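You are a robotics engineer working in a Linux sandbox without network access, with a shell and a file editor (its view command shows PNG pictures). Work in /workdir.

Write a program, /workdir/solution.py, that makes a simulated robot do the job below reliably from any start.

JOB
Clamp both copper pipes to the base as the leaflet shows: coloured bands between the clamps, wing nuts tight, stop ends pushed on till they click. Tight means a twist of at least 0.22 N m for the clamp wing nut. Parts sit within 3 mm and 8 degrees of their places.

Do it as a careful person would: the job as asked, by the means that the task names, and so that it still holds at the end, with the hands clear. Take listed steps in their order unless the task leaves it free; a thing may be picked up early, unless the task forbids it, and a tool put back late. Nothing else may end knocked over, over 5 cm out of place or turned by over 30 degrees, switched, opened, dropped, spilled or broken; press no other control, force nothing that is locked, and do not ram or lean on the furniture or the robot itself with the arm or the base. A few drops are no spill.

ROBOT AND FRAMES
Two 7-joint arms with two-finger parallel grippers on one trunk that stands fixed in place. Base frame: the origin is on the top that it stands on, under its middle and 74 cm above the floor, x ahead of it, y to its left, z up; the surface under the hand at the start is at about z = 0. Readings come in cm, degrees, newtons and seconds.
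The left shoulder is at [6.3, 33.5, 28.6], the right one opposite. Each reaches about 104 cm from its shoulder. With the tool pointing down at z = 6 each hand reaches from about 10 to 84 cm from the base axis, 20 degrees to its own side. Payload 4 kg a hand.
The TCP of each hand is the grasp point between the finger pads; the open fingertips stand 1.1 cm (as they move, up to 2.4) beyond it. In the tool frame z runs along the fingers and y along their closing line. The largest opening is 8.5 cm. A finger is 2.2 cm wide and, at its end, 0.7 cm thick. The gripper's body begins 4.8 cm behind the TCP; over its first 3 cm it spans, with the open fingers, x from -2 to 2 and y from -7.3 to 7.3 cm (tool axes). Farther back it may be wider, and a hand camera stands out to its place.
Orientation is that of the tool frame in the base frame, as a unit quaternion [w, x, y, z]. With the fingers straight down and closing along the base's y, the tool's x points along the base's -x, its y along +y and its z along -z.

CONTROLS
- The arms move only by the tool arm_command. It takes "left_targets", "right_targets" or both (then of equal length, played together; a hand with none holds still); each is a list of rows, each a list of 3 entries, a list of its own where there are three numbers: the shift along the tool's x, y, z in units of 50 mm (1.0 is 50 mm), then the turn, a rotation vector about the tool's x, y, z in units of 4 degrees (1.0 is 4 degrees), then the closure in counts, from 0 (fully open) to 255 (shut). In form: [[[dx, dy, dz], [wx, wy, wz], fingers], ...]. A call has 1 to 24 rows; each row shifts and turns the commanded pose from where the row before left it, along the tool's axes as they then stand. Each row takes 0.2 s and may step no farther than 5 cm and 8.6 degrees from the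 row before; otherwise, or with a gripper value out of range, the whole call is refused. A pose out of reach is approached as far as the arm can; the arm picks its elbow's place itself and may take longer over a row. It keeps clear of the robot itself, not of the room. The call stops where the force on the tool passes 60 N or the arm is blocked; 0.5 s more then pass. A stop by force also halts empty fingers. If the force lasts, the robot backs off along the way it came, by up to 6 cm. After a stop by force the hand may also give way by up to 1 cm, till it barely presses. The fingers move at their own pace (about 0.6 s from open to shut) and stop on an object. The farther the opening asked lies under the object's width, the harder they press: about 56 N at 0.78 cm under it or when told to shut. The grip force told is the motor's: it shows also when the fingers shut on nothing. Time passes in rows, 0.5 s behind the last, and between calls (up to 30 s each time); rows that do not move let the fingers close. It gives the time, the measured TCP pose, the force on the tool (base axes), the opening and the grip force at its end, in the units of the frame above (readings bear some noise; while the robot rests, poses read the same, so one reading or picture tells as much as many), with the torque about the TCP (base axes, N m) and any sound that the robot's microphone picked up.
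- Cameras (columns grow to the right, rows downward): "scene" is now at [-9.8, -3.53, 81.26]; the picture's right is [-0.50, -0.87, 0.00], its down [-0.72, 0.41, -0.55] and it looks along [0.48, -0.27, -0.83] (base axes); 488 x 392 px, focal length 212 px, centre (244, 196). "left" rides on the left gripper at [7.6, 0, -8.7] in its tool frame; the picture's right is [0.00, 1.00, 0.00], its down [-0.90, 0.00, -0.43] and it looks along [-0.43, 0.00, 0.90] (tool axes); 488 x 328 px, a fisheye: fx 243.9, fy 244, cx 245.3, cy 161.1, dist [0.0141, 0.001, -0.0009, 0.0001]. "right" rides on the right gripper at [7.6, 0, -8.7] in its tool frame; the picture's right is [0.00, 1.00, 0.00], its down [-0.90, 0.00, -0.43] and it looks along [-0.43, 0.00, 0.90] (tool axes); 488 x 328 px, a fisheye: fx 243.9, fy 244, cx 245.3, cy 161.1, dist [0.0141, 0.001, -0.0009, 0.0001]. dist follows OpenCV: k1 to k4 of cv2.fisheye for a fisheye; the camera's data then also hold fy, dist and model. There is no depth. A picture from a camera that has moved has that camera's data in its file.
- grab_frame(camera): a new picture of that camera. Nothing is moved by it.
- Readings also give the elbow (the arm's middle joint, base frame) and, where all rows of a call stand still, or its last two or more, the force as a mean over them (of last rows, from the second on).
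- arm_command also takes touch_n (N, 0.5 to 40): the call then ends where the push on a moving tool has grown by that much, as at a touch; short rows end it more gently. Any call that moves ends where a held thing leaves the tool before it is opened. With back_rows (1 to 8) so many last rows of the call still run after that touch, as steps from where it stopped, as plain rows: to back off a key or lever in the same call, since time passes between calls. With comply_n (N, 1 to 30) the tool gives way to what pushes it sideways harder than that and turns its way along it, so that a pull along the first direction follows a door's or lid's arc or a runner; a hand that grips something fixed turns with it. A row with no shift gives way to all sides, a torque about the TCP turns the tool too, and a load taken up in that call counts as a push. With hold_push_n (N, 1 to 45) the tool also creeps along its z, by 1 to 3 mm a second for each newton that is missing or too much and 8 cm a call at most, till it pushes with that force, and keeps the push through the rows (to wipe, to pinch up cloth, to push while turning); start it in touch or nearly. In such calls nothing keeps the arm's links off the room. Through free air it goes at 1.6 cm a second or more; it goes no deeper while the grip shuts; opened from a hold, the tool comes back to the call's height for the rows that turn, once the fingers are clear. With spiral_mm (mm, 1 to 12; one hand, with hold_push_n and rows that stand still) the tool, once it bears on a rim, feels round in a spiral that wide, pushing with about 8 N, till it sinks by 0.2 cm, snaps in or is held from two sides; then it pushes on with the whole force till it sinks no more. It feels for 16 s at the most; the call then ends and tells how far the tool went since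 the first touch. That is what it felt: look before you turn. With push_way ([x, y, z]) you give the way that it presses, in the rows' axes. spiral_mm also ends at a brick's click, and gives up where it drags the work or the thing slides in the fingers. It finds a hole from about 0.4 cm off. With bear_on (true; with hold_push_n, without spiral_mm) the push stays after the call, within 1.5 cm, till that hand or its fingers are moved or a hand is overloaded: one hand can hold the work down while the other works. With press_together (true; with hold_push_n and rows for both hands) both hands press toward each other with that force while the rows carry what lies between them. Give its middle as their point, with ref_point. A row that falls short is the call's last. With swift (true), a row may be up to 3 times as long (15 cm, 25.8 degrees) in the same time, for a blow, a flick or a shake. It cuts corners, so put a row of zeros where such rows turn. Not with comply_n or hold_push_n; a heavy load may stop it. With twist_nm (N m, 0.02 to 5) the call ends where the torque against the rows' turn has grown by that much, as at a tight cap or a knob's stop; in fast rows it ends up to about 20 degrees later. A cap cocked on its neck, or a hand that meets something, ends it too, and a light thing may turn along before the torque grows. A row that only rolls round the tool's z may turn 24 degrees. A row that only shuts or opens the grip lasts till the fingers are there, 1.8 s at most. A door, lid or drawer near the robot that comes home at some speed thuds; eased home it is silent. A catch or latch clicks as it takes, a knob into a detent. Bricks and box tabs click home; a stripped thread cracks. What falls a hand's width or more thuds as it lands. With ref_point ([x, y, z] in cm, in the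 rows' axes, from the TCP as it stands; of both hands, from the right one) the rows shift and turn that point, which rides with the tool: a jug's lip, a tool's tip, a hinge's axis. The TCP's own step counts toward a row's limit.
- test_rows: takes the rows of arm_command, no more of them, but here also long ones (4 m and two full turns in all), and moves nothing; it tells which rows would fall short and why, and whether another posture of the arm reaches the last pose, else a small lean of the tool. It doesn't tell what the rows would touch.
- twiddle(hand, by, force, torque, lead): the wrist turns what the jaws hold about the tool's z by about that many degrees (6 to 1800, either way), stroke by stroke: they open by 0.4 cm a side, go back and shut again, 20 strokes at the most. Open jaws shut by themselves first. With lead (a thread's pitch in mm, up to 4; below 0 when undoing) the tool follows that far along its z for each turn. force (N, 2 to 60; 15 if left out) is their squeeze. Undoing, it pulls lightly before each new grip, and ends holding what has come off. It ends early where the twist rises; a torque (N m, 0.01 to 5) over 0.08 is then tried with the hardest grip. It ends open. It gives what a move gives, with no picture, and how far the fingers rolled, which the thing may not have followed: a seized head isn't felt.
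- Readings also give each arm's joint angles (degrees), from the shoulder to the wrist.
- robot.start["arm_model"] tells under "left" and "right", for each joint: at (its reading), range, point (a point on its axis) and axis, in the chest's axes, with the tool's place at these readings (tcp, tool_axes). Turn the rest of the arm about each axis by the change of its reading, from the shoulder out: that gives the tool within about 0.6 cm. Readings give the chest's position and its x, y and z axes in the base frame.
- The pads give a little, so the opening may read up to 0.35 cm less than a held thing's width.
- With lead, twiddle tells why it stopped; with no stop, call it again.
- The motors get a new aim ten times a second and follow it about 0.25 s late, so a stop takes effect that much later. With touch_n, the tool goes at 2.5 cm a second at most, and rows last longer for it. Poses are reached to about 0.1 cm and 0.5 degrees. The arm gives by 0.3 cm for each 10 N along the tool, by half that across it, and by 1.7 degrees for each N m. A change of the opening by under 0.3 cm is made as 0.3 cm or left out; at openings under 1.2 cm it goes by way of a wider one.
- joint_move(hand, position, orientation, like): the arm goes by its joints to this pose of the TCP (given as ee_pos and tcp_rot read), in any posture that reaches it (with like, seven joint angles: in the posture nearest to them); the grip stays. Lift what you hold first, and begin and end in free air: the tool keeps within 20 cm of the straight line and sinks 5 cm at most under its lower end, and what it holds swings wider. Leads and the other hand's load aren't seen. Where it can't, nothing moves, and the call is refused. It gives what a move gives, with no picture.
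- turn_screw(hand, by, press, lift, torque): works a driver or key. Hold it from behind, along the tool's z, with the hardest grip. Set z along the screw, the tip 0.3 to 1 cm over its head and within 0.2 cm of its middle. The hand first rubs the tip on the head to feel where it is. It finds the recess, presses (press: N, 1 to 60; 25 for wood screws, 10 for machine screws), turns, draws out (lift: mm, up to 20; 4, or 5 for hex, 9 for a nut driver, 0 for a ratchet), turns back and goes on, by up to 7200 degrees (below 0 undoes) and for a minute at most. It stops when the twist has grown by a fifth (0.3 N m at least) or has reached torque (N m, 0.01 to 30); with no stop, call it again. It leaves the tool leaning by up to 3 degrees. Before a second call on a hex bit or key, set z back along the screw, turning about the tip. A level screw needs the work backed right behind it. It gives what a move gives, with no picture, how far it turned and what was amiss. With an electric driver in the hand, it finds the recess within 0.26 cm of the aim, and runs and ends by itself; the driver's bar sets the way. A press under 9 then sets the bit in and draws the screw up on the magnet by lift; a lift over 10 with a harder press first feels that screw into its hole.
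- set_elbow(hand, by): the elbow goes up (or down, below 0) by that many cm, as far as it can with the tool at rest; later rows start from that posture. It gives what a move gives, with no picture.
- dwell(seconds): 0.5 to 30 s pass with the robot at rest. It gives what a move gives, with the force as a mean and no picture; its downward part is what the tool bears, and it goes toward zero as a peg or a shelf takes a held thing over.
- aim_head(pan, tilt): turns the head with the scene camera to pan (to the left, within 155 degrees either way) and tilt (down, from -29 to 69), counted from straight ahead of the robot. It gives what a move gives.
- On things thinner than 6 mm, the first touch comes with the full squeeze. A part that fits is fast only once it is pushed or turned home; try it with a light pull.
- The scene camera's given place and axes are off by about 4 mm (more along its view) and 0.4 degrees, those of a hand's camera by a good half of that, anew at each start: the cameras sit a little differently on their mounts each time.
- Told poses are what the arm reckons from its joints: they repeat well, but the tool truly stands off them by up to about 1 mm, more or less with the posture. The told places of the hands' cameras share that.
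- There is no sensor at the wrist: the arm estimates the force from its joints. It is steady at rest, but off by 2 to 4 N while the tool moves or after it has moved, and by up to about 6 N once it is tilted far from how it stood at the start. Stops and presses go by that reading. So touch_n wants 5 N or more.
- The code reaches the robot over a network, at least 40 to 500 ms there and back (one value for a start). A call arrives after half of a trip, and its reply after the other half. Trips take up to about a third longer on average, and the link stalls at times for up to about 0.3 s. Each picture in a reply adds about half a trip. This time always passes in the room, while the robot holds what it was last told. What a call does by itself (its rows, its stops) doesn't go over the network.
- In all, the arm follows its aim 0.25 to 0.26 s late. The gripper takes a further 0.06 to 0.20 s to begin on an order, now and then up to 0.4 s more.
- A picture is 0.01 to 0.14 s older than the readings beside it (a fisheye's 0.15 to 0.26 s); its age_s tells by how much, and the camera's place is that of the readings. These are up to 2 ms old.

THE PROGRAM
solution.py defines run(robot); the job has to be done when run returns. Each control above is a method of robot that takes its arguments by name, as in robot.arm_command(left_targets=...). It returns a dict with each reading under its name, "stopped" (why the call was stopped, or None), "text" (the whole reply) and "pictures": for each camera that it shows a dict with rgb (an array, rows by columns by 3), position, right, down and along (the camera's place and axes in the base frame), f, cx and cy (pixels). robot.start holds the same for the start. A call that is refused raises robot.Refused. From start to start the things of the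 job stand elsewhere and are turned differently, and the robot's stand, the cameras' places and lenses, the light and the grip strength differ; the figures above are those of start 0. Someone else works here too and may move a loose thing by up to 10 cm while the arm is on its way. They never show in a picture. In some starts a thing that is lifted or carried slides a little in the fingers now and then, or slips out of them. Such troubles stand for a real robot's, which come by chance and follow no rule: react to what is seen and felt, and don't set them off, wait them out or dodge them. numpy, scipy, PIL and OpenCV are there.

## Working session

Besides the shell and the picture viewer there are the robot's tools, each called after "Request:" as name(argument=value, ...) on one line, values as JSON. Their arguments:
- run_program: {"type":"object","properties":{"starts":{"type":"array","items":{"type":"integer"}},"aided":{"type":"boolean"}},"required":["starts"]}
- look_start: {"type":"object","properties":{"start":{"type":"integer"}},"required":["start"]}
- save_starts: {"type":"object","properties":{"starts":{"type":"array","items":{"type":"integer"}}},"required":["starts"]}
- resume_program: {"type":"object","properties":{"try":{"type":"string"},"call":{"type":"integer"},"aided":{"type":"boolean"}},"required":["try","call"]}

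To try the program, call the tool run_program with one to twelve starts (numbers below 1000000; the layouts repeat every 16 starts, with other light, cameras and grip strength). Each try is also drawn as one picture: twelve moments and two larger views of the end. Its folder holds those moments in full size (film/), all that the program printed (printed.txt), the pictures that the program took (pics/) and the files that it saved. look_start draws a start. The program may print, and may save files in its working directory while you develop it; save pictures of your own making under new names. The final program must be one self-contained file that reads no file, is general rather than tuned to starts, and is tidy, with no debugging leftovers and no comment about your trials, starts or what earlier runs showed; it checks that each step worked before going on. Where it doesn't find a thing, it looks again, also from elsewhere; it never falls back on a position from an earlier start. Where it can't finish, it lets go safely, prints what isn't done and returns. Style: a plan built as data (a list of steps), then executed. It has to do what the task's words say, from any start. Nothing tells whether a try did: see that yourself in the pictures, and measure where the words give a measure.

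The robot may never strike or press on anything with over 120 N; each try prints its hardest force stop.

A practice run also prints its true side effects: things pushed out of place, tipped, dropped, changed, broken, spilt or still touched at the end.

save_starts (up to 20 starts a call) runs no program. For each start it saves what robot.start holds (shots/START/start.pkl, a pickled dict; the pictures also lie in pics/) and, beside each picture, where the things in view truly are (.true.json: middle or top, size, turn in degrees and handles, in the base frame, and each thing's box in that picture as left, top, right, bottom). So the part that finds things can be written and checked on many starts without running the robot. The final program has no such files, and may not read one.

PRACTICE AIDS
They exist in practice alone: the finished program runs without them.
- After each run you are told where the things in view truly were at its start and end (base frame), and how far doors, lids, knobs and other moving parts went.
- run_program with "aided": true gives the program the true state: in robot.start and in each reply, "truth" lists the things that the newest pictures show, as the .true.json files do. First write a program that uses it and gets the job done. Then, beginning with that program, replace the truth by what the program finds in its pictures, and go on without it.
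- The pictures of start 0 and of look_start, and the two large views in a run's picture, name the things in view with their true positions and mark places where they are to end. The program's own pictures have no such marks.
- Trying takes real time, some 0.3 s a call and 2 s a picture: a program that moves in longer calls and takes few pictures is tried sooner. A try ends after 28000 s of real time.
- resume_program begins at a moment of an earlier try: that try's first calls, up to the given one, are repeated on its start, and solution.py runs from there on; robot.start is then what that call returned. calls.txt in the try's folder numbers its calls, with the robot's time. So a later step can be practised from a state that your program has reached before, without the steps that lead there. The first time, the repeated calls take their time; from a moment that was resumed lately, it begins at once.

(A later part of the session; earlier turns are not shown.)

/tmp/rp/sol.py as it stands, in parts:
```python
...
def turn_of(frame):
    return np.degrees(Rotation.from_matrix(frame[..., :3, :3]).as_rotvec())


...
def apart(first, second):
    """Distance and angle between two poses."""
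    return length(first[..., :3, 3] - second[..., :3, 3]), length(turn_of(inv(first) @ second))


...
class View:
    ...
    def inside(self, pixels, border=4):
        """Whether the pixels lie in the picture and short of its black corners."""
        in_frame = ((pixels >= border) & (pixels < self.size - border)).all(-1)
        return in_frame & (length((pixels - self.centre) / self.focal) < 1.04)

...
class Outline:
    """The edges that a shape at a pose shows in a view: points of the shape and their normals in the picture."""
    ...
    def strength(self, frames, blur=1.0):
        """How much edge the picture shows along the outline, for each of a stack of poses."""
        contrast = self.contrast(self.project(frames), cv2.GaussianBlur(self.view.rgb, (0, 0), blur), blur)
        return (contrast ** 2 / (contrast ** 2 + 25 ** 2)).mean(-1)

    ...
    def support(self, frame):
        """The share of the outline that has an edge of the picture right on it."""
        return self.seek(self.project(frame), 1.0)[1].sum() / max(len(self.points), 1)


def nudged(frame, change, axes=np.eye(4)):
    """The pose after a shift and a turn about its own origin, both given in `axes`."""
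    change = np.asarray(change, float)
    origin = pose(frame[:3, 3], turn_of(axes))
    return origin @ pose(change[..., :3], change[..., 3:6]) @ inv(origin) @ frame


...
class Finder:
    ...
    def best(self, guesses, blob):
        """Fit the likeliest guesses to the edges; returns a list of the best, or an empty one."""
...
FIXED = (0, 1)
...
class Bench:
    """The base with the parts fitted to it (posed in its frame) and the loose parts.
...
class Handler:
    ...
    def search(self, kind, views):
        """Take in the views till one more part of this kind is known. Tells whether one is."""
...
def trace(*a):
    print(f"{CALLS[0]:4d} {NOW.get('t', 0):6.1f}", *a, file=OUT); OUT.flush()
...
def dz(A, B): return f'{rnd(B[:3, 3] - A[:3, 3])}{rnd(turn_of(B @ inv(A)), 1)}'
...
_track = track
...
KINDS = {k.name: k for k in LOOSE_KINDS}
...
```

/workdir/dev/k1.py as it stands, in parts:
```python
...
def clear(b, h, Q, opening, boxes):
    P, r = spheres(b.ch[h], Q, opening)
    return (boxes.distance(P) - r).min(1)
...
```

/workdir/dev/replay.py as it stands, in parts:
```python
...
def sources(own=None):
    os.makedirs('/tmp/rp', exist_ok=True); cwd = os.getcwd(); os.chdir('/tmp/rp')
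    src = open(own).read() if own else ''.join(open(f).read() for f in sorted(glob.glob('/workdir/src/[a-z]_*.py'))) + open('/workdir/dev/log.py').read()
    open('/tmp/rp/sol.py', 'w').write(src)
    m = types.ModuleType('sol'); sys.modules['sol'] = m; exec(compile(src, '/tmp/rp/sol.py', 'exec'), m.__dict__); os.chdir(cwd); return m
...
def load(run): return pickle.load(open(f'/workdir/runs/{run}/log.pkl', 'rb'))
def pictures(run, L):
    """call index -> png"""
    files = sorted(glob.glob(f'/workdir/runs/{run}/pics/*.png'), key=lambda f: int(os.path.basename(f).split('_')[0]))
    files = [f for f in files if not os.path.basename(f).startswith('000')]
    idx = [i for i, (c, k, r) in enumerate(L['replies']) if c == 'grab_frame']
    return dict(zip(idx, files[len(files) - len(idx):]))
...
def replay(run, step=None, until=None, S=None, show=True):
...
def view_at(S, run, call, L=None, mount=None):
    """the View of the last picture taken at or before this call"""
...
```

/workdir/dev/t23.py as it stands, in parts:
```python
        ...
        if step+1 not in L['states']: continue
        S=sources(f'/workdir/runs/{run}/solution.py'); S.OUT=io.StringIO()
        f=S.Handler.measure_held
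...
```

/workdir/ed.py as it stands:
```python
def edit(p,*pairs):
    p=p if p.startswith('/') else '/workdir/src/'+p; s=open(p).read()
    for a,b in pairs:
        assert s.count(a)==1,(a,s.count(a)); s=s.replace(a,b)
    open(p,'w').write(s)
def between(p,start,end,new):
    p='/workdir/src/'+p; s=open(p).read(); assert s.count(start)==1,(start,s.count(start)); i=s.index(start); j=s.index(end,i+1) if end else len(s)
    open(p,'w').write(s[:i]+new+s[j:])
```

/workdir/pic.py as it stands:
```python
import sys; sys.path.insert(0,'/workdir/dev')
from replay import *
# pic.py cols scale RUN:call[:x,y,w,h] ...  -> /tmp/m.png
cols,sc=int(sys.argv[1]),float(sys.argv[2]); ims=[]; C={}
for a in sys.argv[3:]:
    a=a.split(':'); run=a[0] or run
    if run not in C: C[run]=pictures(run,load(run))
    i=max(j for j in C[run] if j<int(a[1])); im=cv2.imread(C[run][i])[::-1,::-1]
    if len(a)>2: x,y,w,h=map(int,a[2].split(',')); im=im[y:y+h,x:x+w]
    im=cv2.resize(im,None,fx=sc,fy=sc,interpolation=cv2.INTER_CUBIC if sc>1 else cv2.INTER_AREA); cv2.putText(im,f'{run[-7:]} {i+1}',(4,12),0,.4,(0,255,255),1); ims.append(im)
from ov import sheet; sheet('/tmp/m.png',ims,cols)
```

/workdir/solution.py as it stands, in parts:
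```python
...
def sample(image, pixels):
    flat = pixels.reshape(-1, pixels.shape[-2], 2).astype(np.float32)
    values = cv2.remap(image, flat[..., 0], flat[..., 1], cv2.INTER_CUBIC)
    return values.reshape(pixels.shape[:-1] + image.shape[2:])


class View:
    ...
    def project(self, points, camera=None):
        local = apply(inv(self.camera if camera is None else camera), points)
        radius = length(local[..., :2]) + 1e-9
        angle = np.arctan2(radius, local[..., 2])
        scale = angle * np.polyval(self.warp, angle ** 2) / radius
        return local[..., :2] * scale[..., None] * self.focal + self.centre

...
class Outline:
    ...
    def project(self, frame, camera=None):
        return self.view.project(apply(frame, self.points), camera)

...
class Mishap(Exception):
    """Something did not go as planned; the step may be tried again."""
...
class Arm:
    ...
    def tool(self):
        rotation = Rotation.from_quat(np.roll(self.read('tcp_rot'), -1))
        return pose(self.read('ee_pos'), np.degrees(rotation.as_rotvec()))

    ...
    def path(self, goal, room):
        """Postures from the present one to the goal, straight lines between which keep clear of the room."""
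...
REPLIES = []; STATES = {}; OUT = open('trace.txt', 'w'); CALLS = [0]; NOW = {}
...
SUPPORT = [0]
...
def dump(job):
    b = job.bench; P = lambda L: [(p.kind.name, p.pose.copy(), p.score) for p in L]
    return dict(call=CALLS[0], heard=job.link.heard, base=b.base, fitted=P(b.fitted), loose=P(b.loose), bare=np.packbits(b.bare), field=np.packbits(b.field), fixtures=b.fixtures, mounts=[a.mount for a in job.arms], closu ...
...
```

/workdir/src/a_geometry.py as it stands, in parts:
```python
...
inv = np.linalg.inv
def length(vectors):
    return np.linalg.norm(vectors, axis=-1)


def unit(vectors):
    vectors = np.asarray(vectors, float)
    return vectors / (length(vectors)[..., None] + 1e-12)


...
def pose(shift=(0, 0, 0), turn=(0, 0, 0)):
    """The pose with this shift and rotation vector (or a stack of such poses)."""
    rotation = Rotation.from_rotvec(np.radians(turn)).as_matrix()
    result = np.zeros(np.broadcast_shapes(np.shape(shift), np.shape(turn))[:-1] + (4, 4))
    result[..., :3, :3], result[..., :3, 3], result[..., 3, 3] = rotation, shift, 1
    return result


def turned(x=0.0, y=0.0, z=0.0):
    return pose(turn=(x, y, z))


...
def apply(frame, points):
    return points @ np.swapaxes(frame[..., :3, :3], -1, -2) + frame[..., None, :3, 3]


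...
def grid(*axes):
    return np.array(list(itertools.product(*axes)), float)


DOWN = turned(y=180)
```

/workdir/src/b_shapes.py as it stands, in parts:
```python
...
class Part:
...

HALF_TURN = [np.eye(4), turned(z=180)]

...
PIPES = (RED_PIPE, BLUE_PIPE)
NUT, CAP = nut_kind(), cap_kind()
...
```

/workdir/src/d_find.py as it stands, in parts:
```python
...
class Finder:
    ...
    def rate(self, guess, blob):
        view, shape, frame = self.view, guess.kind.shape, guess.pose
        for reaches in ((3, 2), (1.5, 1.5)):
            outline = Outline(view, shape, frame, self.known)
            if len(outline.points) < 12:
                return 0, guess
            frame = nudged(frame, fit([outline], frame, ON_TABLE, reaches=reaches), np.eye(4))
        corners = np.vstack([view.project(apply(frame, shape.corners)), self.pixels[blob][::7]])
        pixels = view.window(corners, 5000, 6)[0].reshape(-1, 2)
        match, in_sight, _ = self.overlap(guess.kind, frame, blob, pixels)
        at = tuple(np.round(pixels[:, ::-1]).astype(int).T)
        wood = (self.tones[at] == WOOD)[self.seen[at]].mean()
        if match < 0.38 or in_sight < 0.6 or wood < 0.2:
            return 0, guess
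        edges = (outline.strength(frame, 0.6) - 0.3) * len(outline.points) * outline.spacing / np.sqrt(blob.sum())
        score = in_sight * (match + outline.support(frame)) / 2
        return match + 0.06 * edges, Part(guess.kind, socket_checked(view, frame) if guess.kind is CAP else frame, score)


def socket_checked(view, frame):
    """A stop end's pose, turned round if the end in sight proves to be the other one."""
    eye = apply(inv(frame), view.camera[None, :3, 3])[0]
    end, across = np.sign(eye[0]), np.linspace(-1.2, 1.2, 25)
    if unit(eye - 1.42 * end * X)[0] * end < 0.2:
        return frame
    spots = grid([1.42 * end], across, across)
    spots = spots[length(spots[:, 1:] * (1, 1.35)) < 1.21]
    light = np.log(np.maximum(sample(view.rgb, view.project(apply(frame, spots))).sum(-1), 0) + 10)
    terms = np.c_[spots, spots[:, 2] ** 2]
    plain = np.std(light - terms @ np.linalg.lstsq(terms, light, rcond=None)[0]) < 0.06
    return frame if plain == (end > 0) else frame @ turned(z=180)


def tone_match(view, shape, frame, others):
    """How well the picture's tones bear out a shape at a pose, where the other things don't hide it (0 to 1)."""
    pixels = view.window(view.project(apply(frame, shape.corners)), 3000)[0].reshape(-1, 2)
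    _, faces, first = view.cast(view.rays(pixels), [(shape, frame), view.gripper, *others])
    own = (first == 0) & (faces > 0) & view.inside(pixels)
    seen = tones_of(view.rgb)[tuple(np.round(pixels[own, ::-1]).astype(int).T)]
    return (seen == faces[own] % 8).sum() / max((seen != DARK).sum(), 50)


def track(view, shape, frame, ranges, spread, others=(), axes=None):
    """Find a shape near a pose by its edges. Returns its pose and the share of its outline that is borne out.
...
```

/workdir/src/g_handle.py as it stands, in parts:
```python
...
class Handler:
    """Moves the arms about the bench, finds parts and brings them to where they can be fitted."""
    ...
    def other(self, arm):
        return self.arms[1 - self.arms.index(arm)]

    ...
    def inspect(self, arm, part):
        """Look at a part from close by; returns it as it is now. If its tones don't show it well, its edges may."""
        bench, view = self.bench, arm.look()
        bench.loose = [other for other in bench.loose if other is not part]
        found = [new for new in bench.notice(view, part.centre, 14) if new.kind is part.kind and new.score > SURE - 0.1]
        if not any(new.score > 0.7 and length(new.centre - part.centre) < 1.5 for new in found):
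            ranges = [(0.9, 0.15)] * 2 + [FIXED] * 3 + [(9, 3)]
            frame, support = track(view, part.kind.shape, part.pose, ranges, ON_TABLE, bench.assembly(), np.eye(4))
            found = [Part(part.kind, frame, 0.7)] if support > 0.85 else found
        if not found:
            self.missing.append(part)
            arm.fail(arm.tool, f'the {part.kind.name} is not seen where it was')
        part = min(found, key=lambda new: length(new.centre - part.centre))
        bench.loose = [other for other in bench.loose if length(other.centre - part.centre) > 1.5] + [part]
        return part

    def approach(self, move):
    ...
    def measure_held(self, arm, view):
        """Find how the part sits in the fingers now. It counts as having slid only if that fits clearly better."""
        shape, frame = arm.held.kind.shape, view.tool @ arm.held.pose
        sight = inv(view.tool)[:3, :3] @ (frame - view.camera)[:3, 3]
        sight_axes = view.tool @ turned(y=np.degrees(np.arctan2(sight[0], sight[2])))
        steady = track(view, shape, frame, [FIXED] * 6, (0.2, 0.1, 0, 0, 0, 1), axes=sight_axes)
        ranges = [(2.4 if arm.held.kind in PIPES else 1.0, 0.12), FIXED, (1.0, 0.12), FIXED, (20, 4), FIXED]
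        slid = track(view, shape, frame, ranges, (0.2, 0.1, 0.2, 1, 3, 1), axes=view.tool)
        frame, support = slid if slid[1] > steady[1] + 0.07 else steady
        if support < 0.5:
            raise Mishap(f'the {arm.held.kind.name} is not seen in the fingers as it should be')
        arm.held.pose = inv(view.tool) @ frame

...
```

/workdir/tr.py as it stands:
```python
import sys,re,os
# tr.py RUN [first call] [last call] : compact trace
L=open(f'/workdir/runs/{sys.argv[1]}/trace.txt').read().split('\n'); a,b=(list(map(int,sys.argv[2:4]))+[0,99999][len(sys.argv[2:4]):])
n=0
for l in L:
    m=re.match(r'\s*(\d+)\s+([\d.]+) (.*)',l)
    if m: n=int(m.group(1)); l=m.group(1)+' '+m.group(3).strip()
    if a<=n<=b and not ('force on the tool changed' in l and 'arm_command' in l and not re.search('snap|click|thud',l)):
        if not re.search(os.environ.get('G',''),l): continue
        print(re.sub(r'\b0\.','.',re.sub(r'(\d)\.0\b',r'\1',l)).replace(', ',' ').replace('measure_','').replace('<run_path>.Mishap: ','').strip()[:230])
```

```bash
cd /workdir; cat > e1.py <<'E'
from ed import *
between('d_find.py','def socket_checked(view, frame):','def tone_match','''def facing(view, frame):
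    """1 if the end in sight bears out a stop end's pose, -1 if it is the other end, 0 if neither is in sight."""
    eye = apply(inv(frame), view.camera[None, :3, 3])[0]
    end, across = np.sign(eye[0]), np.linspace(-1.2, 1.2, 25)
    if unit(eye - 1.42 * end * X)[0] * end < 0.2:
        return 0
    spots = grid([1.42 * end], across, across)
    spots = spots[length(spots[:, 1:] * (1, 1.35)) < 1.21]
    light = np.log(np.maximum(sample(view.rgb, view.project(apply(frame, spots))).sum(-1), 0) + 10)
    terms = np.c_[spots, spots[:, 2] ** 2]
    plain = np.std(light - terms @ np.linalg.lstsq(terms, light, rcond=None)[0]) < 0.06
    return end if plain else -end


''')
edit('d_find.py',('''        return match + 0.06 * edges, Part(guess.kind, socket_checked(view, frame) if guess.kind is CAP else frame, score)
''','''        if guess.kind is CAP and facing(view, frame) < 0:
            frame = frame @ REVERSED
        return match + 0.06 * edges, Part(guess.kind, frame, score)
'''))
edit('a_geometry.py',("DOWN = turned(y=180)\n","DOWN, REVERSED = turned(y=180), turned(z=180)\n"))
edit('b_shapes.py',("HALF_TURN = [np.eye(4), turned(z=180)]","HALF_TURN = [np.eye(4), REVERSED]"))
edit('g_handle.py',('''        part = min(found, key=lambda new: length(new.centre - part.centre))
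        bench.loose = [other for other in bench.loose if length(other.centre - part.centre) > 1.5] + [part]
        return part
''','''        new = min(found, key=lambda new: length(new.centre - part.centre))
        if part.kind is CAP and not facing(view, new.pose) and new.pose[:3, 0] @ part.pose[:3, 0] < 0:
            new.pose = new.pose @ REVERSED
        bench.loose = [other for other in bench.loose if length(other.centre - new.centre) > 1.5] + [new]
        return new
'''),
('''        ranges = [(2.4 if arm.held.kind in PIPES''','''        if arm.held.kind is CAP and facing(view, steady[0]) < 0:
            arm.held.pose, arm.origin = arm.held.pose @ REVERSED, None
            raise Mishap('the stop end is held the wrong way round')
        ranges = [(2.4 if arm.held.kind in PIPES'''))
E
python3 e1.py; cat > dev/t24.py <<'E'
import sys,io,contextlib,re,glob,os; sys.path.insert(0,'/workdir/dev')
from replay import *
N=sources()
for run in sys.argv[1:]:
    L=load(run); out=[]
    for step in (15,17):
        if step+1 not in L['states']: continue
        S=sources(f'/workdir/runs/{run}/solution.py'); S.OUT=io.StringIO()
        f=S.Handler.measure_held
        def g(s,arm,view,f=f,S=S):
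            if arm.held.kind is S.CAP:
                frame=view.tool@arm.held.pose
                sight = S.inv(view.tool)[:3, :3] @ (frame - view.camera)[:3, 3]
                ax = view.tool @ S.turned(y=np.degrees(np.arctan2(sight[0], sight[2])))
                st = S.track(view, S.CAP_SHAPE, frame, [S.FIXED] * 6, (0.2, 0.1, 0, 0, 0, 1), axes=ax)
                out.append(f'{S.CALLS[0]}:{N.facing(view,st[0]):.0f}({st[1]:.2f})')
            f(s,arm,view)
        S.Handler.measure_held=g
        with contextlib.redirect_stdout(io.StringIO()): replay(run,step,L['states'][step+1]['call'],S,False)
    print(run,*out,flush=True)
E
R=$(ls runs | grep -E '^03[57]_'); (python3 dev/t24.py $(echo "$R" | head -11) > /tmp/o1 2>&1 &  python3 dev/t24.py $(echo "$R" | tail -11) > /tmp/o2 2>&1; wait); cat /tmp/o1 /tmp/o2
```

```text
035_start104 647:1(0.89) 652:1(0.73) 721:1(0.75) 751:1(0.87) 760:1(0.63)
035_start106 777:1(0.93) 785:1(0.74) 832:1(0.75) 838:1(0.62) 845:1(0.67)
035_start115
035_start116 630:1(0.84) 635:1(0.77) 685:1(0.86) 716:1(0.86) 725:1(0.79)
035_start117 606:1(0.78) 631:1(0.81) 640:1(0.77) 718:1(0.87) 727:1(0.77)
035_start118 623:1(0.91) 632:1(0.74) 684:1(0.93) 692:1(0.90)
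035_start121 642:1(0.54) 651:1(0.91) 683:1(0.67) 712:1(0.90) 719:1(0.90)
035_start125 639:1(0.84) 648:1(0.81) 730:1(0.67) 739:1(0.54)
035_start126
035_start127 661:1(0.94) 666:1(0.91) 699:1(0.93) 727:1(0.90) 732:1(0.86)
037_start126 605:1(0.60) 614:1(0.83) 664:1(0.84) 673:1(0.70)
037_start128 632:1(0.84) 641:1(0.68) 679:1(0.96) 705:1(0.94) 710:1(0.74)
037_start129 623:1(0.90) 630:1(0.71) 672:1(0.87) 681:1(0.72)
037_start130 654:1(0.82) 663:1(0.84) 714:1(0.86) 719:1(0.74)
037_start131 663:1(0.89) 671:1(0.70) 716:1(0.49) 725:1(0.75)
037_start132 676:1(0.86) 681:1(0.79) 726:1(0.89) 759:1(0.87) 768:1(0.74)
037_start135 769:1(0.84) 774:1(0.73) 823:-1(0.55) 832:0(0.74) 844:0(0.65) 853:0(0.74) 862:0(0.80) 868:0(0.72) 879:0(0.65) 885:0(0.77) 951:1(0.84) 960:1(0.65)
037_start136 626:1(0.89) 635:1(0.79) 671:1(0.94) 697:1(0.86) 702:1(0.74)
037_start138 681:1(0.87) 687:1(0.74) 737:1(0.81) 743:1(0.70)
037_start139 648:1(0.89) 653:1(0.74) 689:1(0.92) 717:1(0.87) 723:1(0.79)
037_start140 699:1(0.94) 704:1(0.91) 747:1(0.87) 753:1(0.69)
037_start142 586:1(0.84) 616:1(0.87) 625:1(0.83) 672:1(0.81) 681:1(0.70)
```

```bash
cd /workdir; grep -H "RECOVER" runs/02[5-9]_*/trace.txt runs/03*/trace.txt | grep -E "left the tool|did not close|not seen in the fingers|met something" | sed "s#runs/##; s#/trace.txt##; s/<run_path>.Mishap: //; s/; the commanded pose is now the measured one//; s/'//g" | cut -c1-220; ls runs | grep -cE '^03'; python3 - <<'E'
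import glob,re
import numpy as np
rows=[]
for f in sorted(glob.glob('/workdir/runs/03[57]_*/trace.txt')):
    for l in open(f):
        m=re.search(r'measure_held \[(.*?)\]\[(.*?)\] s([\d.]+)',l)
        if m:
            a=np.array(eval(m.group(1)));b=np.array(eval(m.group(2)))
            if np.linalg.norm(a)>0.55 or np.linalg.norm(b)>4 or float(m.group(3))<.7: print(f.split('/')[3],l.strip()[:120])
E
```

```text
027_start0:  88  181.8   RECOVER the clamp shell is not seen in the fingers as it should be [run, action, put_on, feel_in, line_up, aim, measure_held]
027_start0: 115  228.6   RECOVER the clamp shell is not seen in the fingers as it should be [run, action, put_on, feel_in, line_up, aim, measure_held]
027_start0: 138  270.6   RECOVER the clamp shell is not seen in the fingers as it should be [run, action, put_on, feel_in, line_up, aim, measure_held]
027_start0: 164  316.7   RECOVER the clamp shell is not seen in the fingers as it should be [run, action, put_on, feel_in, line_up, aim, measure_held]
027_start0: 187  358.5   RECOVER the clamp shell is not seen in the fingers as it should be [run, action, put_on, feel_in, line_up, aim, measure_held]
027_start0: 210  399.9   RECOVER the clamp shell is not seen in the fingers as it should be [run, action, put_on, feel_in, line_up, aim, measure_held]
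028_start0: 320  556.0   RECOVER stopped in row 4 (right hand): the held thing left the tool [run, action, put_on, fetch, take, grab, move, play, send]
028_start5: 242  526.4   RECOVER the fingers did not close on the clamp shell as they should [run, action, put_on, fetch, take, grab]
030_start0: 259  473.3   RECOVER the fingers did not close on the clamp shell as they should [run, action, put_on, fetch, take, grab]
030_start5: 318  665.6   RECOVER the fingers did not close on the cover plate as they should [run, action, put_on, fetch, take, grab]
030_start7:  85  177.1   RECOVER the fingers did not close on the clamp shell as they should [run, action, put_on, fetch, take, grab]
032_start104: 202  354.1   RECOVER the fingers did not close on the clamp shell as they should [run, action, put_on, fetch, take, grab, fail]
032_start106: 201  376.8   RECOVER stopped in row 4 (right hand): the held thing left the tool [run, action, put_on, fetch, take, grab, move, play, send]
032_start106: 279  512.2   RECOVER the fingers did not close on the clamp shell as they should [run, action, put_on, fetch, take, grab, fail]
032_start107: 150  280.2   RECOVER stopped in row 4 (left hand): the held thing left the tool [run, action, clear_site, take, grab, move, play, send]
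032_start108:  81  169.9   RECOVER the fingers did not close on the clamp shell as they should [run, action, put_on, fetch, take, grab, fail]
033_start104:  85  177.9   RECOVER the fingers did not close on the clamp shell as they should [run, action, put_on, fetch, take, grab, fail]
033_start106: 371  656.8   RECOVER the fingers did not close on the cover plate as they should [run, action, put_on, fetch, take, grab, fail]
033_start113: 207  421.7   RECOVER stopped in row 4 (left hand): the held thing left the tool [run, action, put_on, fetch, take, lift, move, play, send]
035_start104: 232  402.7   RECOVER the fingers did not close on the clamp shell as they should [run, action, put_on, fetch, take, grab, fail]
035_start106: 416  727.0   RECOVER stopped in row 4 (right hand): the held thing left the tool [run, action, put_on, fetch, set_down, move, play, send]
035_start125:  84  177.8   RECOVER the fingers did not close on the clamp shell as they should [run, action, put_on, fetch, take, grab, fail]
035_start126:  83  165.0   RECOVER the fingers did not close on the clamp shell as they should [run, action, put_on, fetch, take, grab, fail]
035_start126: 160  298.0   RECOVER stopped in row 4 (left hand): the held thing left the tool [run, action, clear_site, take, lift, move, play, send]
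037_start128: 165  324.2   RECOVER stopped in row 4 (left hand): the held thing left the tool [run, action, put_on, fetch, take, lift, move, play, send]
037_start135:  84  186.3   RECOVER the fingers did not close on the clamp shell as they should [run, action, put_on, fetch, take, grab, fail]
037_start139: 282  490.6   RECOVER the fingers did not close on the cover plate as they should [run, action, put_on, fetch, take, grab, fail]
43
035_start104 760 1433.8   measure_held [0.0, -0.01, 0.0][0.2, 0.0, -0.3] s0.66 at [35.24, -37.37, 2.57]
035_start106 89  177.9   measure_held [0.28, 0.02, 0.09][-0.2, -3.6, 0.4] s0.57 at [33.14, -13.84, 10.8]
035_start106 95  185.6   measure_held [-0.01, 0.0, -0.01][0.0, 0.0, 0.0] s0.53 at [32.95, -14.1, 7.08]
035_start106 106  208.5   measure_held [-0.02, 0.0, -0.02][0.2, 0.0, -0.2] s0.57 at [32.87, -14.09, 10.94]
035_start106 115  219.7   measure_held [0.02, 0.01, 0.01][0.0, 0.0, 0.1] s0.58 at [32.99, -14.06, 7.13]
035_start106 124  245.3   measure_held [-0.35, -0.14, 0.63][-1.3, 0.6, -0.7] s0.92 at [32.87, -14.51, 10.23]
035_start106 476  842.3   measure_held [0.44, -0.01, -0.84][1.7, 0.8, 0.2] s0.93 at [35.06, 32.27, 11.7]
035_start106 838 1593.5   measure_held [0.09, 0.0, -0.01][0.2, 4.0, -0.1] s0.75 at [34.28, -26.76, 2.48]
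035_start125 739 1433.3   measure_held [-0.01, -0.02, -0.01][0.2, 0.0, -0.3] s0.59 at [34.54, 2.49, 2.58]
037_start126 605 1124.8   measure_held [0.15, 0.05, -0.34][-0.2, 5.6, 0.1] s0.85 at [31.15, 40.64, 11.89]
037_start128 641 1231.5   measure_held [-0.04, -0.02, -0.03][-0.3, 0.0, 0.4] s0.69 at [31.17, 0.73, 2.67]
037_start131 296  589.1   measure_held [-0.22, -0.07, 0.23][-0.1, -4.1, -0.3] s0.98 at [28.24, 23.31, 10.74]
037_start131 360  708.1   measure_held [0.21, -0.05, -0.04][-0.3, 8.2, -0.2] s0.98 at [28.18, 22.84, 10.44]
037_start135 501  939.6   measure_held [-0.09, 0.0, -0.06][-2.2, 0.0, 3.4] s0.68 at [33.05, 15.83, 9.99]
037_start135 506  947.0   measure_held [-0.1, 0.01, -0.07][2.4, 0.0, -3.6] s0.84 at [33.0, 15.82, 6.3]
037_start135 613 1174.7   measure_held [0.0, 0.07, -0.24][-0.9, -4.6, 1.4] s0.88 at [37.16, -5.14, 11.26]
037_start135 654 1257.0   measure_held [-0.05, 0.0, -0.03][2.9, 0.0, -4.4] s0.67 at [32.94, 27.91, 9.99]
037_start135 662 1268.1   measure_held [-0.01, -0.02, -0.14][-3.5, 13.0, 2.5] s0.72 at [32.94, 27.74, 6.35]
037_start135 665 1272.9   measure_held [-0.05, 0.01, -0.06][0.3, -12.5, 0.9] s0.8 at [32.96, 27.81, 6.29]
037_start135 823 1615.9   measure_held [-0.07, -0.12, -0.3][1.3, -14.2, 1.3] s0.73 at [34.43, 2.56, 11.78]
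037_start136 469  934.4   measure_held [0.36, -0.02, -0.48][0.6, 1.1, 2.3] s0.91 at [45.15, 16.85, 11.46]
037_start140 225  445.4   measure_held [0.05, -0.1, 0.01][0.0, -4.8, 0.6] s0.98 at [30.05, 7.04, 11.34]
037_start140 753 1498.8   measure_held [-0.01, 0.0, 0.0][-0.1, 0.0, 0.1] s0.68 at [29.88, -11.86, 2.66]
037_start142 681 1277.0   measure_held [0.01, -0.01, 0.01][0.3, 0.0, -0.4] s0.68 at [34.32, 3.34, 2.63]
```

```bash
cd /workdir; python3 tr.py 035_start106 70 135 | cut -c1-160; python3 tr.py 037_start135 645 675 | cut -c1-160; python3 pic.py 4 1.6 035_start106:80:130,50,230,180 :89:130,50,230,180 :95:130,50,230,180 :124:130,50,230,180 037_start135:654:130,50,230,180 :662:130,50,230,180 :665:130,50,230,180 :506:130,50,230,180
```

```text
71 base [.08 -.03 -.58][.1 0 -.1] s0.98 at [33.03 -8.16 -.58]
71 look_around base [33.12 -8.12 0][0 0 0] mounts ['[-.11 .09 -.52][0 0 0]' '[-.2 .22 -.48][1 0 0]']
nut [41.2 -6.4 1] up[-.9 0 -.4] .71
shell [14.4 21 .9] up[0 0 1] .94
plate [50 1.4 1.5] up[-1 0 0] .53
nut [50.5 22.4 1] up[-.9 0 -.4] .52
shell [33.5 23.7 .9] up[0 0 -1] .97
nut [56.2 58.8 1] up[-.9 0 -.4] .40
nut [34.5 32.5 1] up[-.9 0 -.4] .92
shell [18.9 -40 .9] up[0 0 -1] .96
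plate [24.4 12.1 .5] up[0 0 1] .93
nut [45.7 -17.7 1] up[-.9 0 -.4] .57
end [34.3 -23.3 1.6] up[0 0 1] .83
end [18.6 1.4 1.5] up[0 0 1] .89
shell [22.3 -9.9 .9] up[0 0 1] .87
pipe [49.8 8.9 1.9] up[0 0 1] .88
plate [44.9 -7.4 .5] up[0 0 1] .91
pipe [44.8 -26.1 1.2] up[0 0 1] .85
nut [27.1 -34.5 1] up[-.9 0 -.4] .88 cpu 22
71 STEP 1 put a lower shell on stud 1 cpu 22
71 choose shell [14.4 21 .9] up[0 0 1] .94
80 inspect right shell [14.2 20.9 .9] up[0 0 1] .97 moved [.2 .2]
85 take right lean 0 open 6.68 q[80 42 -2 81 2 58 -47] final
89 held [.28 .02 .09][-.2 -3.6 .4] s0.57 at [33.14 -13.84 10.8]
89 base [-.19 .04 0][0 .1 .1] s0.97 at [32.93 -8.08 0]
95 held [-.01 0 -.01][0 0 0] s0.53 at [32.95 -14.1 7.08]
95 base [-.01 -.03 .03][0 0 -.1] s1 at [32.92 -8.11 .03]
102 * arm_command stopped in row 1 (right hand): it sank and bears again or is held fro
106 held [-.02 0 -.02][.2 0 -.2] s0.57 at [32.87 -14.09 10.94]
106 base [.05 .01 0][0 0 .4] s0.99 at [32.97 -8.11 .03]
115 held [.02 .01 .01][0 0 .1] s0.58 at [32.99 -14.06 7.13]
115 base [0 -.08 .01][0 0 0] s1 at [32.98 -8.18 .03]
120 * arm_command stopped in row 1 (right hand): it sank and bears again or is held fro
124 held [-.35 -.14 .63][-1.3 .6 -.7] s0.92 at [32.87 -14.51 10.23]
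124 base [-.11 .02 0][0 0 -.5] s0.99 at [32.87 -8.17 .03]
130 held [.01 -.03 .01][0 0 0] s0.9 at [32.8 -14.18 7.1]
130 base [-.01 -.03 .02][0 0 -.1] s0.98 at [32.86 -8.19 .05]
651 take left lean 0 open 3.89 q[-34 27 -4 109 2 44 118] final
654 held [-.05 0 -.03][2.9 0 -4.4] s0.67 at [32.94 27.91 9.99]
654 base [.06 -.14 -.03][0 0 -.1] s0.87 at [32.95 21.76 -.01]
662 held [-.01 -.02 -.14][-3.5 13 2.5] s0.72 at [32.94 27.74 6.35]
662 base [0 .09 .01][0 0 0] s0.9 at [32.95 21.86 0]
665 held [-.05 .01 -.06][.3 -12.5 .9] s0.8 at [32.96 27.81 6.29]
665 base [.01 0 0][0 0 0] s0.89 at [32.96 21.85 .01]
672 held [.01 .02 .01][-.8 0 1.2] s0.86 at [32.96 27.83 6.15]
672 base [.02 .02 .01][0 0 .1] s0.9 at [32.98 21.88 .02]
```

View /tmp/m.png

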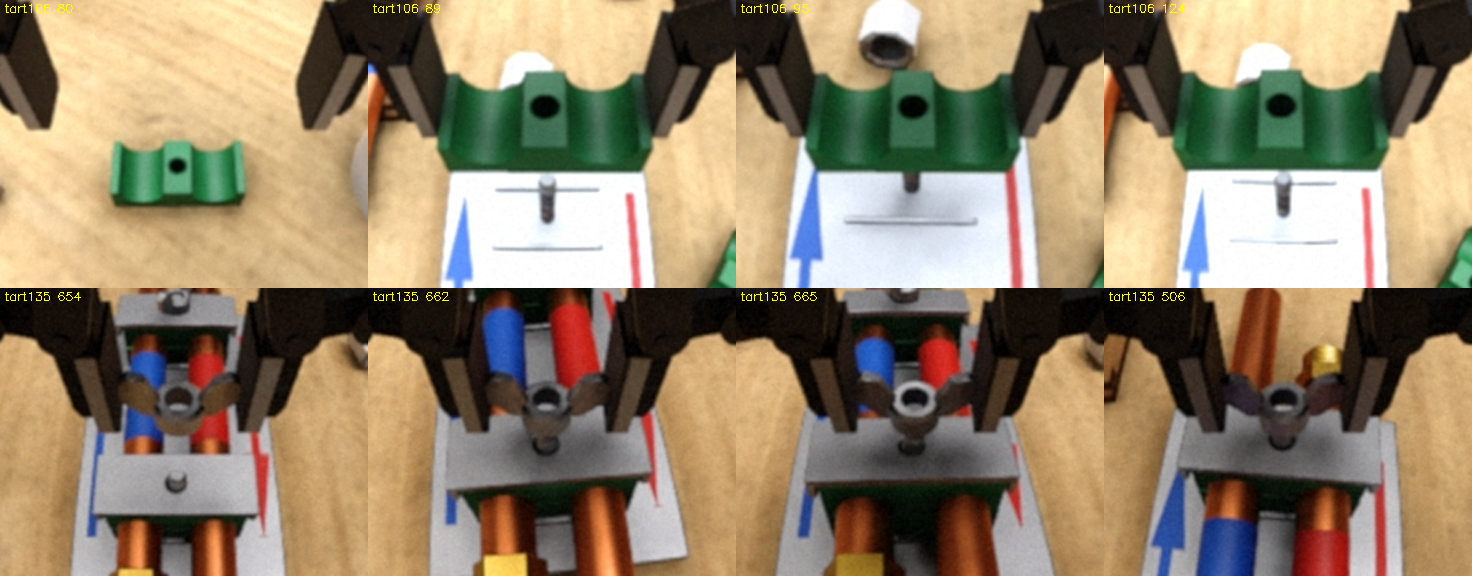

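```bash
cd /workdir; cat > dev/t25.py <<'E'
import sys,io,contextlib,re,glob,os,pickle; sys.path.insert(0,'/workdir/dev')
from replay import *
# collect the inputs and results of every measure_held in the logs -> /tmp/held_RUN.pkl
for run in sys.argv[1:]:
    L=load(run); out=[]
    S=sources(f'/workdir/runs/{run}/solution.py'); S.OUT=io.StringIO()
    f=S.Handler.measure_held
    def g(s,arm,view,f=f,S=S):
        before=arm.held.pose
        try: f(s,arm,view)
        finally: out.append(dict(call=S.CALLS[0],kind=arm.held.kind.name,before=before,after=arm.held.pose,support=S.SUPPORT[0],mount=arm.mount,arm=arm.name))
    S.Handler.measure_held=g
    for step in sorted(L['states'])[1:]:
        if step in (11,13,16,18,19): continue
        with contextlib.redirect_stdout(io.StringIO()):
            S.STATES.clear(); S.FAILS[0]=0; S.REPLIES.clear()
            replay(run,step,L['states'][step+1]['call'] if step+1 in L['states'] else None,S,False)
    pickle.dump(out,open(f'/tmp/held_{run}.pkl','wb')); print(run,len(out),flush=True)
E
R=$(ls runs | grep -E '^03[57]_'); (timeout 3000 python3 dev/t25.py $(echo "$R" | head -11) > /tmp/o1 2>&1 &  timeout 3000 python3 dev/t25.py $(echo "$R" | tail -11) > /tmp/o2 2>&1; wait); cat /tmp/o1 /tmp/o2
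```

```text
Still running in the background as job /tmp/bash_jobs.1000/0823cd53c04d (pid 3127).
```

```bash
cat /tmp/o1 /tmp/o2; ps aux | grep t25 | head; free -m
```

```text
035_start104 28
035_start106 34
035_start115 23
035_start116 29
035_start117 27
035_start118 26
035_start121 29
035_start125 26
035_start126 18
037_start128 27
037_start129 27
037_start130 27
037_start131 27
037_start132 29
037_start135 42
037_start136 28
037_start138 28
037_start139 28
agent     3134  0.0  0.0   7696  3292 ?        S    05:22   0:00 timeout 3000 python3 dev/t25.py 035_start104 035_start106 035_start115 035_start116 035_start117 035_start118 035_start121 035_start125 035_start126 035_start127 037_start126
agent     3141  0.0  0.0   7696  3248 ?        S    05:22   0:00 timeout 3000 python3 dev/t25.py 037_start128 037_start129 037_start130 037_start131 037_start132 037_start135 037_start136 037_start138 037_start139 037_start140 037_start142
agent     3473  0.0  0.0   4320  2632 ?        S    05:42   0:00 grep t25
               total        used        free      shared  buff/cache   available
Mem:            3984         940        2744          13         531        3043
Swap:              0           0           0
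```

```bash
cd /workdir; cat > dev/t26.py <<'E'
import sys,pickle; sys.path.insert(0,'/workdir/dev')
from replay import *
S=sources(); np.set_printoptions(precision=2,suppress=True,linewidth=200)
run='035_start106'; L=load(run); H={h['call']:h for h in pickle.load(open(f'/tmp/held_{run}.pkl','rb'))}
true=H[124]['after']
for c in (89,106):
    h=H[c]; v=view_at(S,run,c,L,h['mount']); shape=S.SHELL_SHAPE; frame=v.tool@h['before']; axes=v.tool
    print('true offset',(true-h['before'])[:3,3],S.turn_of(true@S.inv(h['before'])))
    o=S.Outline(v,shape,v.tool@true); print('true',o.strength(v.tool@true,1.2),o.support(v.tool@true))
    xs=np.arange(-8,9)*.12; sh=S.pose(S.grid(xs,[0],xs)@axes[:3,:3].T)
    for t in range(-20,21,4):
        til=S.nudged(frame,(0,0,0,0,t,0),axes); o=S.Outline(v,shape,til); m=o.strength(sh@til,1.25); k=m.argmax()
        print(t,m.max().round(3),S.grid(xs,[0],xs)[k])
        if t==0: print((m.reshape(17,17)*100).astype(int))
E
python3 dev/t26.py
```

```text
true offset [-0.09 -0.11  0.7 ] [-1.32 -3.   -0.48]
true 0.69596434 0.6105527638190955
-20 0.612 [0.48 0.   0.24]
-16 0.587 [0.36 0.   0.36]
-12 0.586 [0.48 0.   0.12]
-8 0.592 [0.36 0.   0.24]
-4 0.568 [0.24 0.   0.24]
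0 0.597 [0.36 0.   0.12]
[[14 12 12 14 16 17 18 16 15 15 16 18 20 20 19 17 17]
 [14 14 16 18 18 18 15 16 17 18 21 21 21 19 16 16 16]
 [16 18 20 20 18 16 16 18 21 23 23 22 20 17 16 16 19]
 [19 20 20 18 16 16 19 22 24 24 23 21 18 17 17 20 24]
 [21 21 19 16 18 19 21 23 24 23 22 20 18 19 21 25 29]
 [20 18 17 18 19 20 21 22 23 22 21 21 22 23 24 30 43]
 [18 19 20 20 20 19 20 21 22 22 23 25 25 27 38 46 53]
 [22 22 22 21 21 21 22 23 24 26 28 29 37 44 50 55 55]
 [24 23 23 23 23 24 25 26 27 30 38 44 50 55 55 52 44]
 [23 24 25 25 26 26 25 27 36 43 48 55 58 54 47 35 31]
 [25 26 27 28 26 25 31 40 45 51 59 59 52 41 32 30 31]
 [26 29 30 27 29 36 40 46 53 59 56 48 40 34 32 33 34]
 [29 30 29 35 37 40 46 52 55 50 47 43 37 36 34 31 27]
 [31 35 37 38 41 46 47 47 48 48 45 41 38 33 25 25 29]
 [36 37 39 42 42 39 42 45 46 45 40 35 26 26 28 28 28]
 [38 41 41 37 39 42 44 46 42 36 27 29 30 28 26 23 22]
 [40 36 40 42 45 45 42 35 26 30 32 30 26 23 21 21 20]]
4 0.561 [0.24 0.   0.36]
8 0.547 [0.24 0.   0.24]
12 0.524 [0.24 0.   0.12]
16 0.47 [ 0.48  0.   -0.48]
20 0.489 [ 0.48  0.   -0.36]
true offset [-0.35 -0.14  0.63] [-1.14  0.57 -0.91]
true 0.6914046 0.8257575757575758
-20 0.615 [0.24 0.   0.  ]
-16 0.603 [0.12 0.   0.12]
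-12 0.588 [0.12 0.   0.12]
-8 0.546 [0.12 0.   0.  ]
-4 0.572 [0.12 0.   0.  ]
0 0.55 [0.   0.   0.12]
[[20 19 17 16 16 18 21 25 26 23 19 16 14 13 14 17 22]
 [19 18 17 17 18 21 25 26 24 21 18 16 14 15 18 23 30]
 [18 17 17 19 21 24 25 24 22 20 17 16 17 19 22 31 44]
 [17 18 20 21 22 22 23 22 21 19 19 19 20 24 37 46 51]
 [20 21 22 22 21 21 21 21 21 21 21 23 32 41 47 49 48]
 [23 23 23 22 22 20 21 22 23 25 32 39 46 48 47 44 41]
 [24 24 24 23 21 21 22 25 32 39 45 51 49 44 42 32 33]
 [26 26 25 22 21 22 29 38 43 50 54 49 45 34 31 32 33]
 [27 26 24 22 25 33 40 47 54 54 52 41 37 32 30 30 32]
 [28 25 25 31 34 41 49 54 54 47 46 40 33 30 30 28 30]
 [26 31 32 35 42 47 50 48 50 48 41 35 32 28 27 26 25]
 [32 34 37 40 43 42 47 48 45 41 36 30 27 24 22 24 26]
 [35 36 37 36 42 45 43 44 38 32 30 26 23 23 24 24 23]
 [35 33 39 42 41 42 39 32 30 29 26 25 25 23 21 22 22]
 [37 41 41 42 39 31 27 27 26 27 28 26 22 22 20 18 20]
 [40 44 40 33 27 24 24 26 28 27 25 25 22 17 18 18 18]
 [43 36 30 25 22 23 25 25 24 26 25 21 20 18 16 15 15]]
4 0.564 [0.   0.   0.12]
8 0.492 [0.   0.   0.12]
12 0.509 [0. 0. 0.]
16 0.506 [ 0.    0.   -0.12]
20 0.499 [ 0.    0.   -0.24]
```

```bash
cd /workdir; cat > dev/t27.py <<'E'
import sys,pickle,glob,time; sys.path.insert(0,'/workdir/dev')
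from replay import *
S=sources(); np.set_printoptions(precision=2,suppress=True,linewidth=200)
def measure(view,kind,held,yr):
    shape, frame = kind.shape, view.tool @ held
    sight = S.inv(view.tool)[:3, :3] @ (frame - view.camera)[:3, 3]
    ax = view.tool @ S.turned(y=np.degrees(np.arctan2(sight[0], sight[2])))
    steady = S._track(view, shape, frame, [S.FIXED] * 6, (0.2, 0.1, 0, 0, 0, 1), axes=ax)
    ranges = [(2.4 if kind in S.PIPES else 1.0, 0.12), yr, (1.0, 0.12), S.FIXED, (20, 4), S.FIXED]
    slid = S._track(view, shape, frame, ranges, (0.2, 0.1, 0.2, 1, 3, 1), axes=view.tool)
    return steady,slid
for f in sorted(glob.glob('/tmp/held_*.pkl'))[int(sys.argv[1])::2]:
    run=f[10:-4]; L=load(run)
    for h in pickle.load(open(f,'rb')):
        old=S.dz(h['before'],h['after']); d,a=S.apart(h['before'],h['after'])
        if h['support']>0.8 and d<0.4 and a<3: continue
        v=view_at(S,run,h['call'],L,h['mount']); t=time.process_time()
        st,sl=measure(v,S.KINDS[h['kind']],h['before'],(0.2,0.1))
        print(run[-7:],h['call'],h['kind'].split()[-1],'old',old,h['support'],'| steady',round(st[1],2),'slid',S.dz(h['before'],S.inv(v.tool)@sl[0]),round(sl[1],2),'TAKEN' if sl[1]>st[1]+.07 else '',f'{time.process_time()-t:.1f}s',flush=True)
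E
(timeout 550 python3 dev/t27.py 0 > /tmp/o1 2>&1 &  timeout 550 python3 dev/t27.py 1 > /tmp/o2 2>&1; wait); cat /tmp/o1 /tmp/o2 | sed 's/\b0\././g; s/, / /g' | grep -c .;  cat /tmp/o1 /tmp/o2 | sed 's/\b0\././g; s/, / /g' | grep TAKEN
```

```text
90
tart104 174 pipe old [-.23 .0 .37][.0 .3 .1] .9 | steady .75 slid [-.23 .0 .37][.0 .3 .1] .9 TAKEN 2.1s
tart104 204 shell old [-.41 -.02 .16][-.1 -.5 .0] .97 | steady .81 slid [-.41 -.02 .16][-.1 -.5 .0] .97 TAKEN 1.4s
tart115 499 nut old [.21 .04 -.42][.4 .8 .8] .9 | steady .76 slid [.21 .04 -.42][.4 .8 .8] .9 TAKEN 1.4s
tart126 402 plate old [.18 .1 -.48][-.6 -.3 -.4] .96 | steady .8 slid [.17 .1 -.46][-.2 -.3 -.2] .96 TAKEN 1.3s
tart126 178 pipe old [.09 -.08 -.14][-.6 -3.5 .4] .98 | steady .88 slid [.1 -.08 -.15][-.6 -3.5 .3] .97 TAKEN 2.0s
tart126 605 end old [.15 .05 -.34][-.2 5.6 .1] .85 | steady .6 slid [.15 .05 -.34][-.2 5.6 .1] .85 TAKEN 1.5s
tart129 488 nut old [.17 -.02 -.43][-1.1 -1.4 -.7] .88 | steady .73 slid [.17 -.02 -.43][-1.1 -1.4 -.7] .88 TAKEN 1.4s
tart131 88 shell old [-.03 .04 .47][-.1 -1.5 .6] .84 | steady .6 slid [-.03 .04 .47][-.1 -1.5 .6] .84 TAKEN 1.6s
tart131 296 shell old [-.22 -.07 .23][-.1 -4.1 -.3] .98 | steady .66 slid [-.17 -.08 .18][.2 -3.8 -.1] .97 TAKEN 1.3s
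tart131 360 plate old [.21 -.05 -.04][-.3 8.2 -.2] .98 | steady .72 slid [.22 -.06 -.04][-.3 8.2 -.2] .96 TAKEN 1.4s
tart131 389 nut old [.35 -.02 -.2][.8 1.8 .5] .89 | steady .8 slid [.35 -.02 -.2][.8 1.8 .5] .89 TAKEN 1.4s
tart131 716 end old [-.42 .04 .08][-.1 .1 -.2] .83 | steady .49 slid [-.42 .04 .08][-.1 .1 -.2] .83 TAKEN 1.8s
tart135 665 nut old [-.05 .01 -.06][.3 -12.5 .9] .8 | steady .62 slid [-.05 .01 -.06][.3 -12.5 .9] .8 TAKEN 1.5s
tart135 823 end old [-.07 -.12 -.3][1.3 -14.2 1.3] .73 | steady .55 slid [-.1 -.13 -.24][1.7 -13.8 1.9] .71 TAKEN 1.5s
tart135 844 end old [-.16 -.06 -.04][1.2 -2.8 .9] .84 | steady .65 slid [-.16 -.06 -.04][1.2 -2.8 .9] .84 TAKEN 1.4s
tart135 960 end old [.08 .02 -.1][.1 -.1 .2] .73 | steady .65 slid [.08 .02 -.1][.1 -.1 .2] .73 TAKEN 1.6s
tart138 322 plate old [.31 .01 -.3][-.7 -.1 -.9] .96 | steady .85 slid [.31 .01 -.3][-.7 -.1 -.9] .96 TAKEN 1.4s
tart140 225 pipe old [.05 -.1 .01][.0 -4.8 .6] .98 | steady .67 slid [.05 -.1 .01][.1 -4.7 .6] .97 TAKEN 2.0s
tart140 232 pipe old [.09 -.03 -.1][.0 -3.5 .0] .98 | steady .88 slid [.09 -.03 -.1][.0 -3.5 .0] .98 TAKEN 1.9s
tart106 89 shell old [.28 .02 .09][-.2 -3.6 .4] .57 | steady .36 slid [-.06 -.14 .76][-1.3 -1.7 -.3] .93 TAKEN 1.7s
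tart106 95 shell old [-.01 .0 -.01][.0 .0 .0] .53 | steady .55 slid [-.35 -.16 .67][-.9 1.9 -.8] .92 TAKEN 1.5s
tart106 106 shell old [-.02 .0 -.02][.2 .0 -.2] .57 | steady .59 slid [-.34 -.17 .63][-.9 1.1 -.8] .92 TAKEN 1.5s
tart106 115 shell old [.02 .01 .01][.0 .0 .1] .58 | steady .54 slid [-.3 -.15 .65][-1.1 1.2 -.6] .89 TAKEN 1.4s
tart106 124 shell old [-.35 -.14 .63][-1.3 .6 -.7] .92 | steady .51 slid [-.36 -.15 .64][-1.1 .3 -.5] .93 TAKEN 1.4s
tart106 356 shell old [-.14 -.01 .0][.1 -3.7 .2] .87 | steady .8 slid [-.14 -.01 .0][.1 -3.7 .2] .87 TAKEN 1.4s
tart106 476 nut old [.44 -.01 -.84][1.7 .8 .2] .93 | steady .82 slid [.44 -.01 -.84][1.7 .8 .2] .93 TAKEN 1.3s
tart106 838 end old [.09 .0 -.01][.2 4.0 -.1] .75 | steady .62 slid [.09 .0 -.01][.2 4.0 -.1] .75 TAKEN 1.8s
tart125 146 shell old [-.05 .02 .51][.2 .7 .1] .75 | steady .39 slid [-.05 .02 .51][.2 .7 .1] .75 TAKEN 1.6s
tart125 393 nut old [-.11 -.11 -.07][-.7 .0 1.1] .73 | steady .72 slid [.18 -.16 -.54][.0 -.5 .4] .8 TAKEN 1.4s
tart128 385 nut old [.02 .09 -.3][-.7 3.4 -.4] .91 | steady .8 slid [.02 .09 -.3][-.7 3.4 -.4] .91 TAKEN 1.5s
tart136 469 nut old [.36 -.02 -.48][.6 1.1 2.3] .91 | steady .78 slid [.44 -.01 -.59][.2 1.3 2.2] .89 TAKEN 1.3s
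tart142 290 plate old [.36 -.13 -.15][-.4 -.4 .0] .98 | steady .73 slid [.36 -.13 -.15][-.4 -.4 .0] .99 TAKEN 1.3s
tart142 359 nut old [.22 -.1 -.36][1.1 .3 -.4] .88 | steady .74 slid [.21 -.09 -.33][.5 .8 -.5] .85 TAKEN 1.4s
tart142 483 nut old [.1 .0 -.04][.0 2.9 1.0] .9 | steady .82 slid [.1 .0 -.04][.0 2.9 1.0] .9 TAKEN 1.4s
```

```bash
cd /workdir; cat > e1.py <<'E'
from ed import *
edit('g_handle.py',("else 1.0, 0.12), FIXED, (1.0, 0.12), FIXED, (20, 4), FIXED]","else 1.0, 0.12), (0.2, 0.1), (1.0, 0.12), FIXED, (20, 4), FIXED]"))
E
python3 e1.py; ls v pics 2>/dev/null | head -40; ls start0 start0/pics
```

```text
pics:

v:
a.png
all0.png
all1.png
b.png
start0:
pics

start0/pics:
000_left.json
000_left.png
000_right.json
000_right.png
000_scene.json
000_scene.png
```

```bash
cd /workdir; cat > dev/t28.py <<'E'
import sys,glob; sys.path.insert(0,'/workdir/dev')
from t9 import *
S=sources(); best=[]
for run in ('037_start129','037_start130','037_start138','037_start128'):
    L=load(run); P=pictures(run,L); st=L['states'][1]
    if len(st['fixtures'])<=len(S.Bench().fixtures)+2: continue
    f,h=st['fixtures'][-1]; face=f@S.pose((-h[0]+1,0,-h[2]+15))
    for i in P:
        v=view_at(S,run,i+1,L); c=S.apply(face,S.grid([0],(-17,17),(-11,11))); p=v.project(c)
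        if v.inside(p,0).all() and (S.apply(S.inv(v.camera),c)[:,2]>0).all():
            best.append((cv2.contourArea(cv2.convexHull(p.astype(np.float32))),run,i+1,face))
best.sort(key=lambda b:-b[0]); print([(round(b[0]),b[1],b[2]) for b in best[:5]])
ims=[]
for a,run,c,face in best[:2]:
    v=view_at(S,run,c); y,z=np.meshgrid(np.linspace(24,-24,960),np.linspace(16,-16,640))
    p=v.project(S.apply(face,np.stack([0*y,y,z],-1).reshape(-1,3))).reshape(640,960,2).astype(np.float32)
    ims.append(cv2.remap(v.rgb,p[...,0],p[...,1],cv2.INTER_CUBIC).clip(0,255).astype(np.uint8)[...,::-1])
cv2.imwrite('/tmp/m.png',np.hstack(ims))
E
python3 dev/t28.py
```

```text
[(11435, '037_start128', 492), (8360, '037_start128', 485), (5424, '037_start129', 244)]
```

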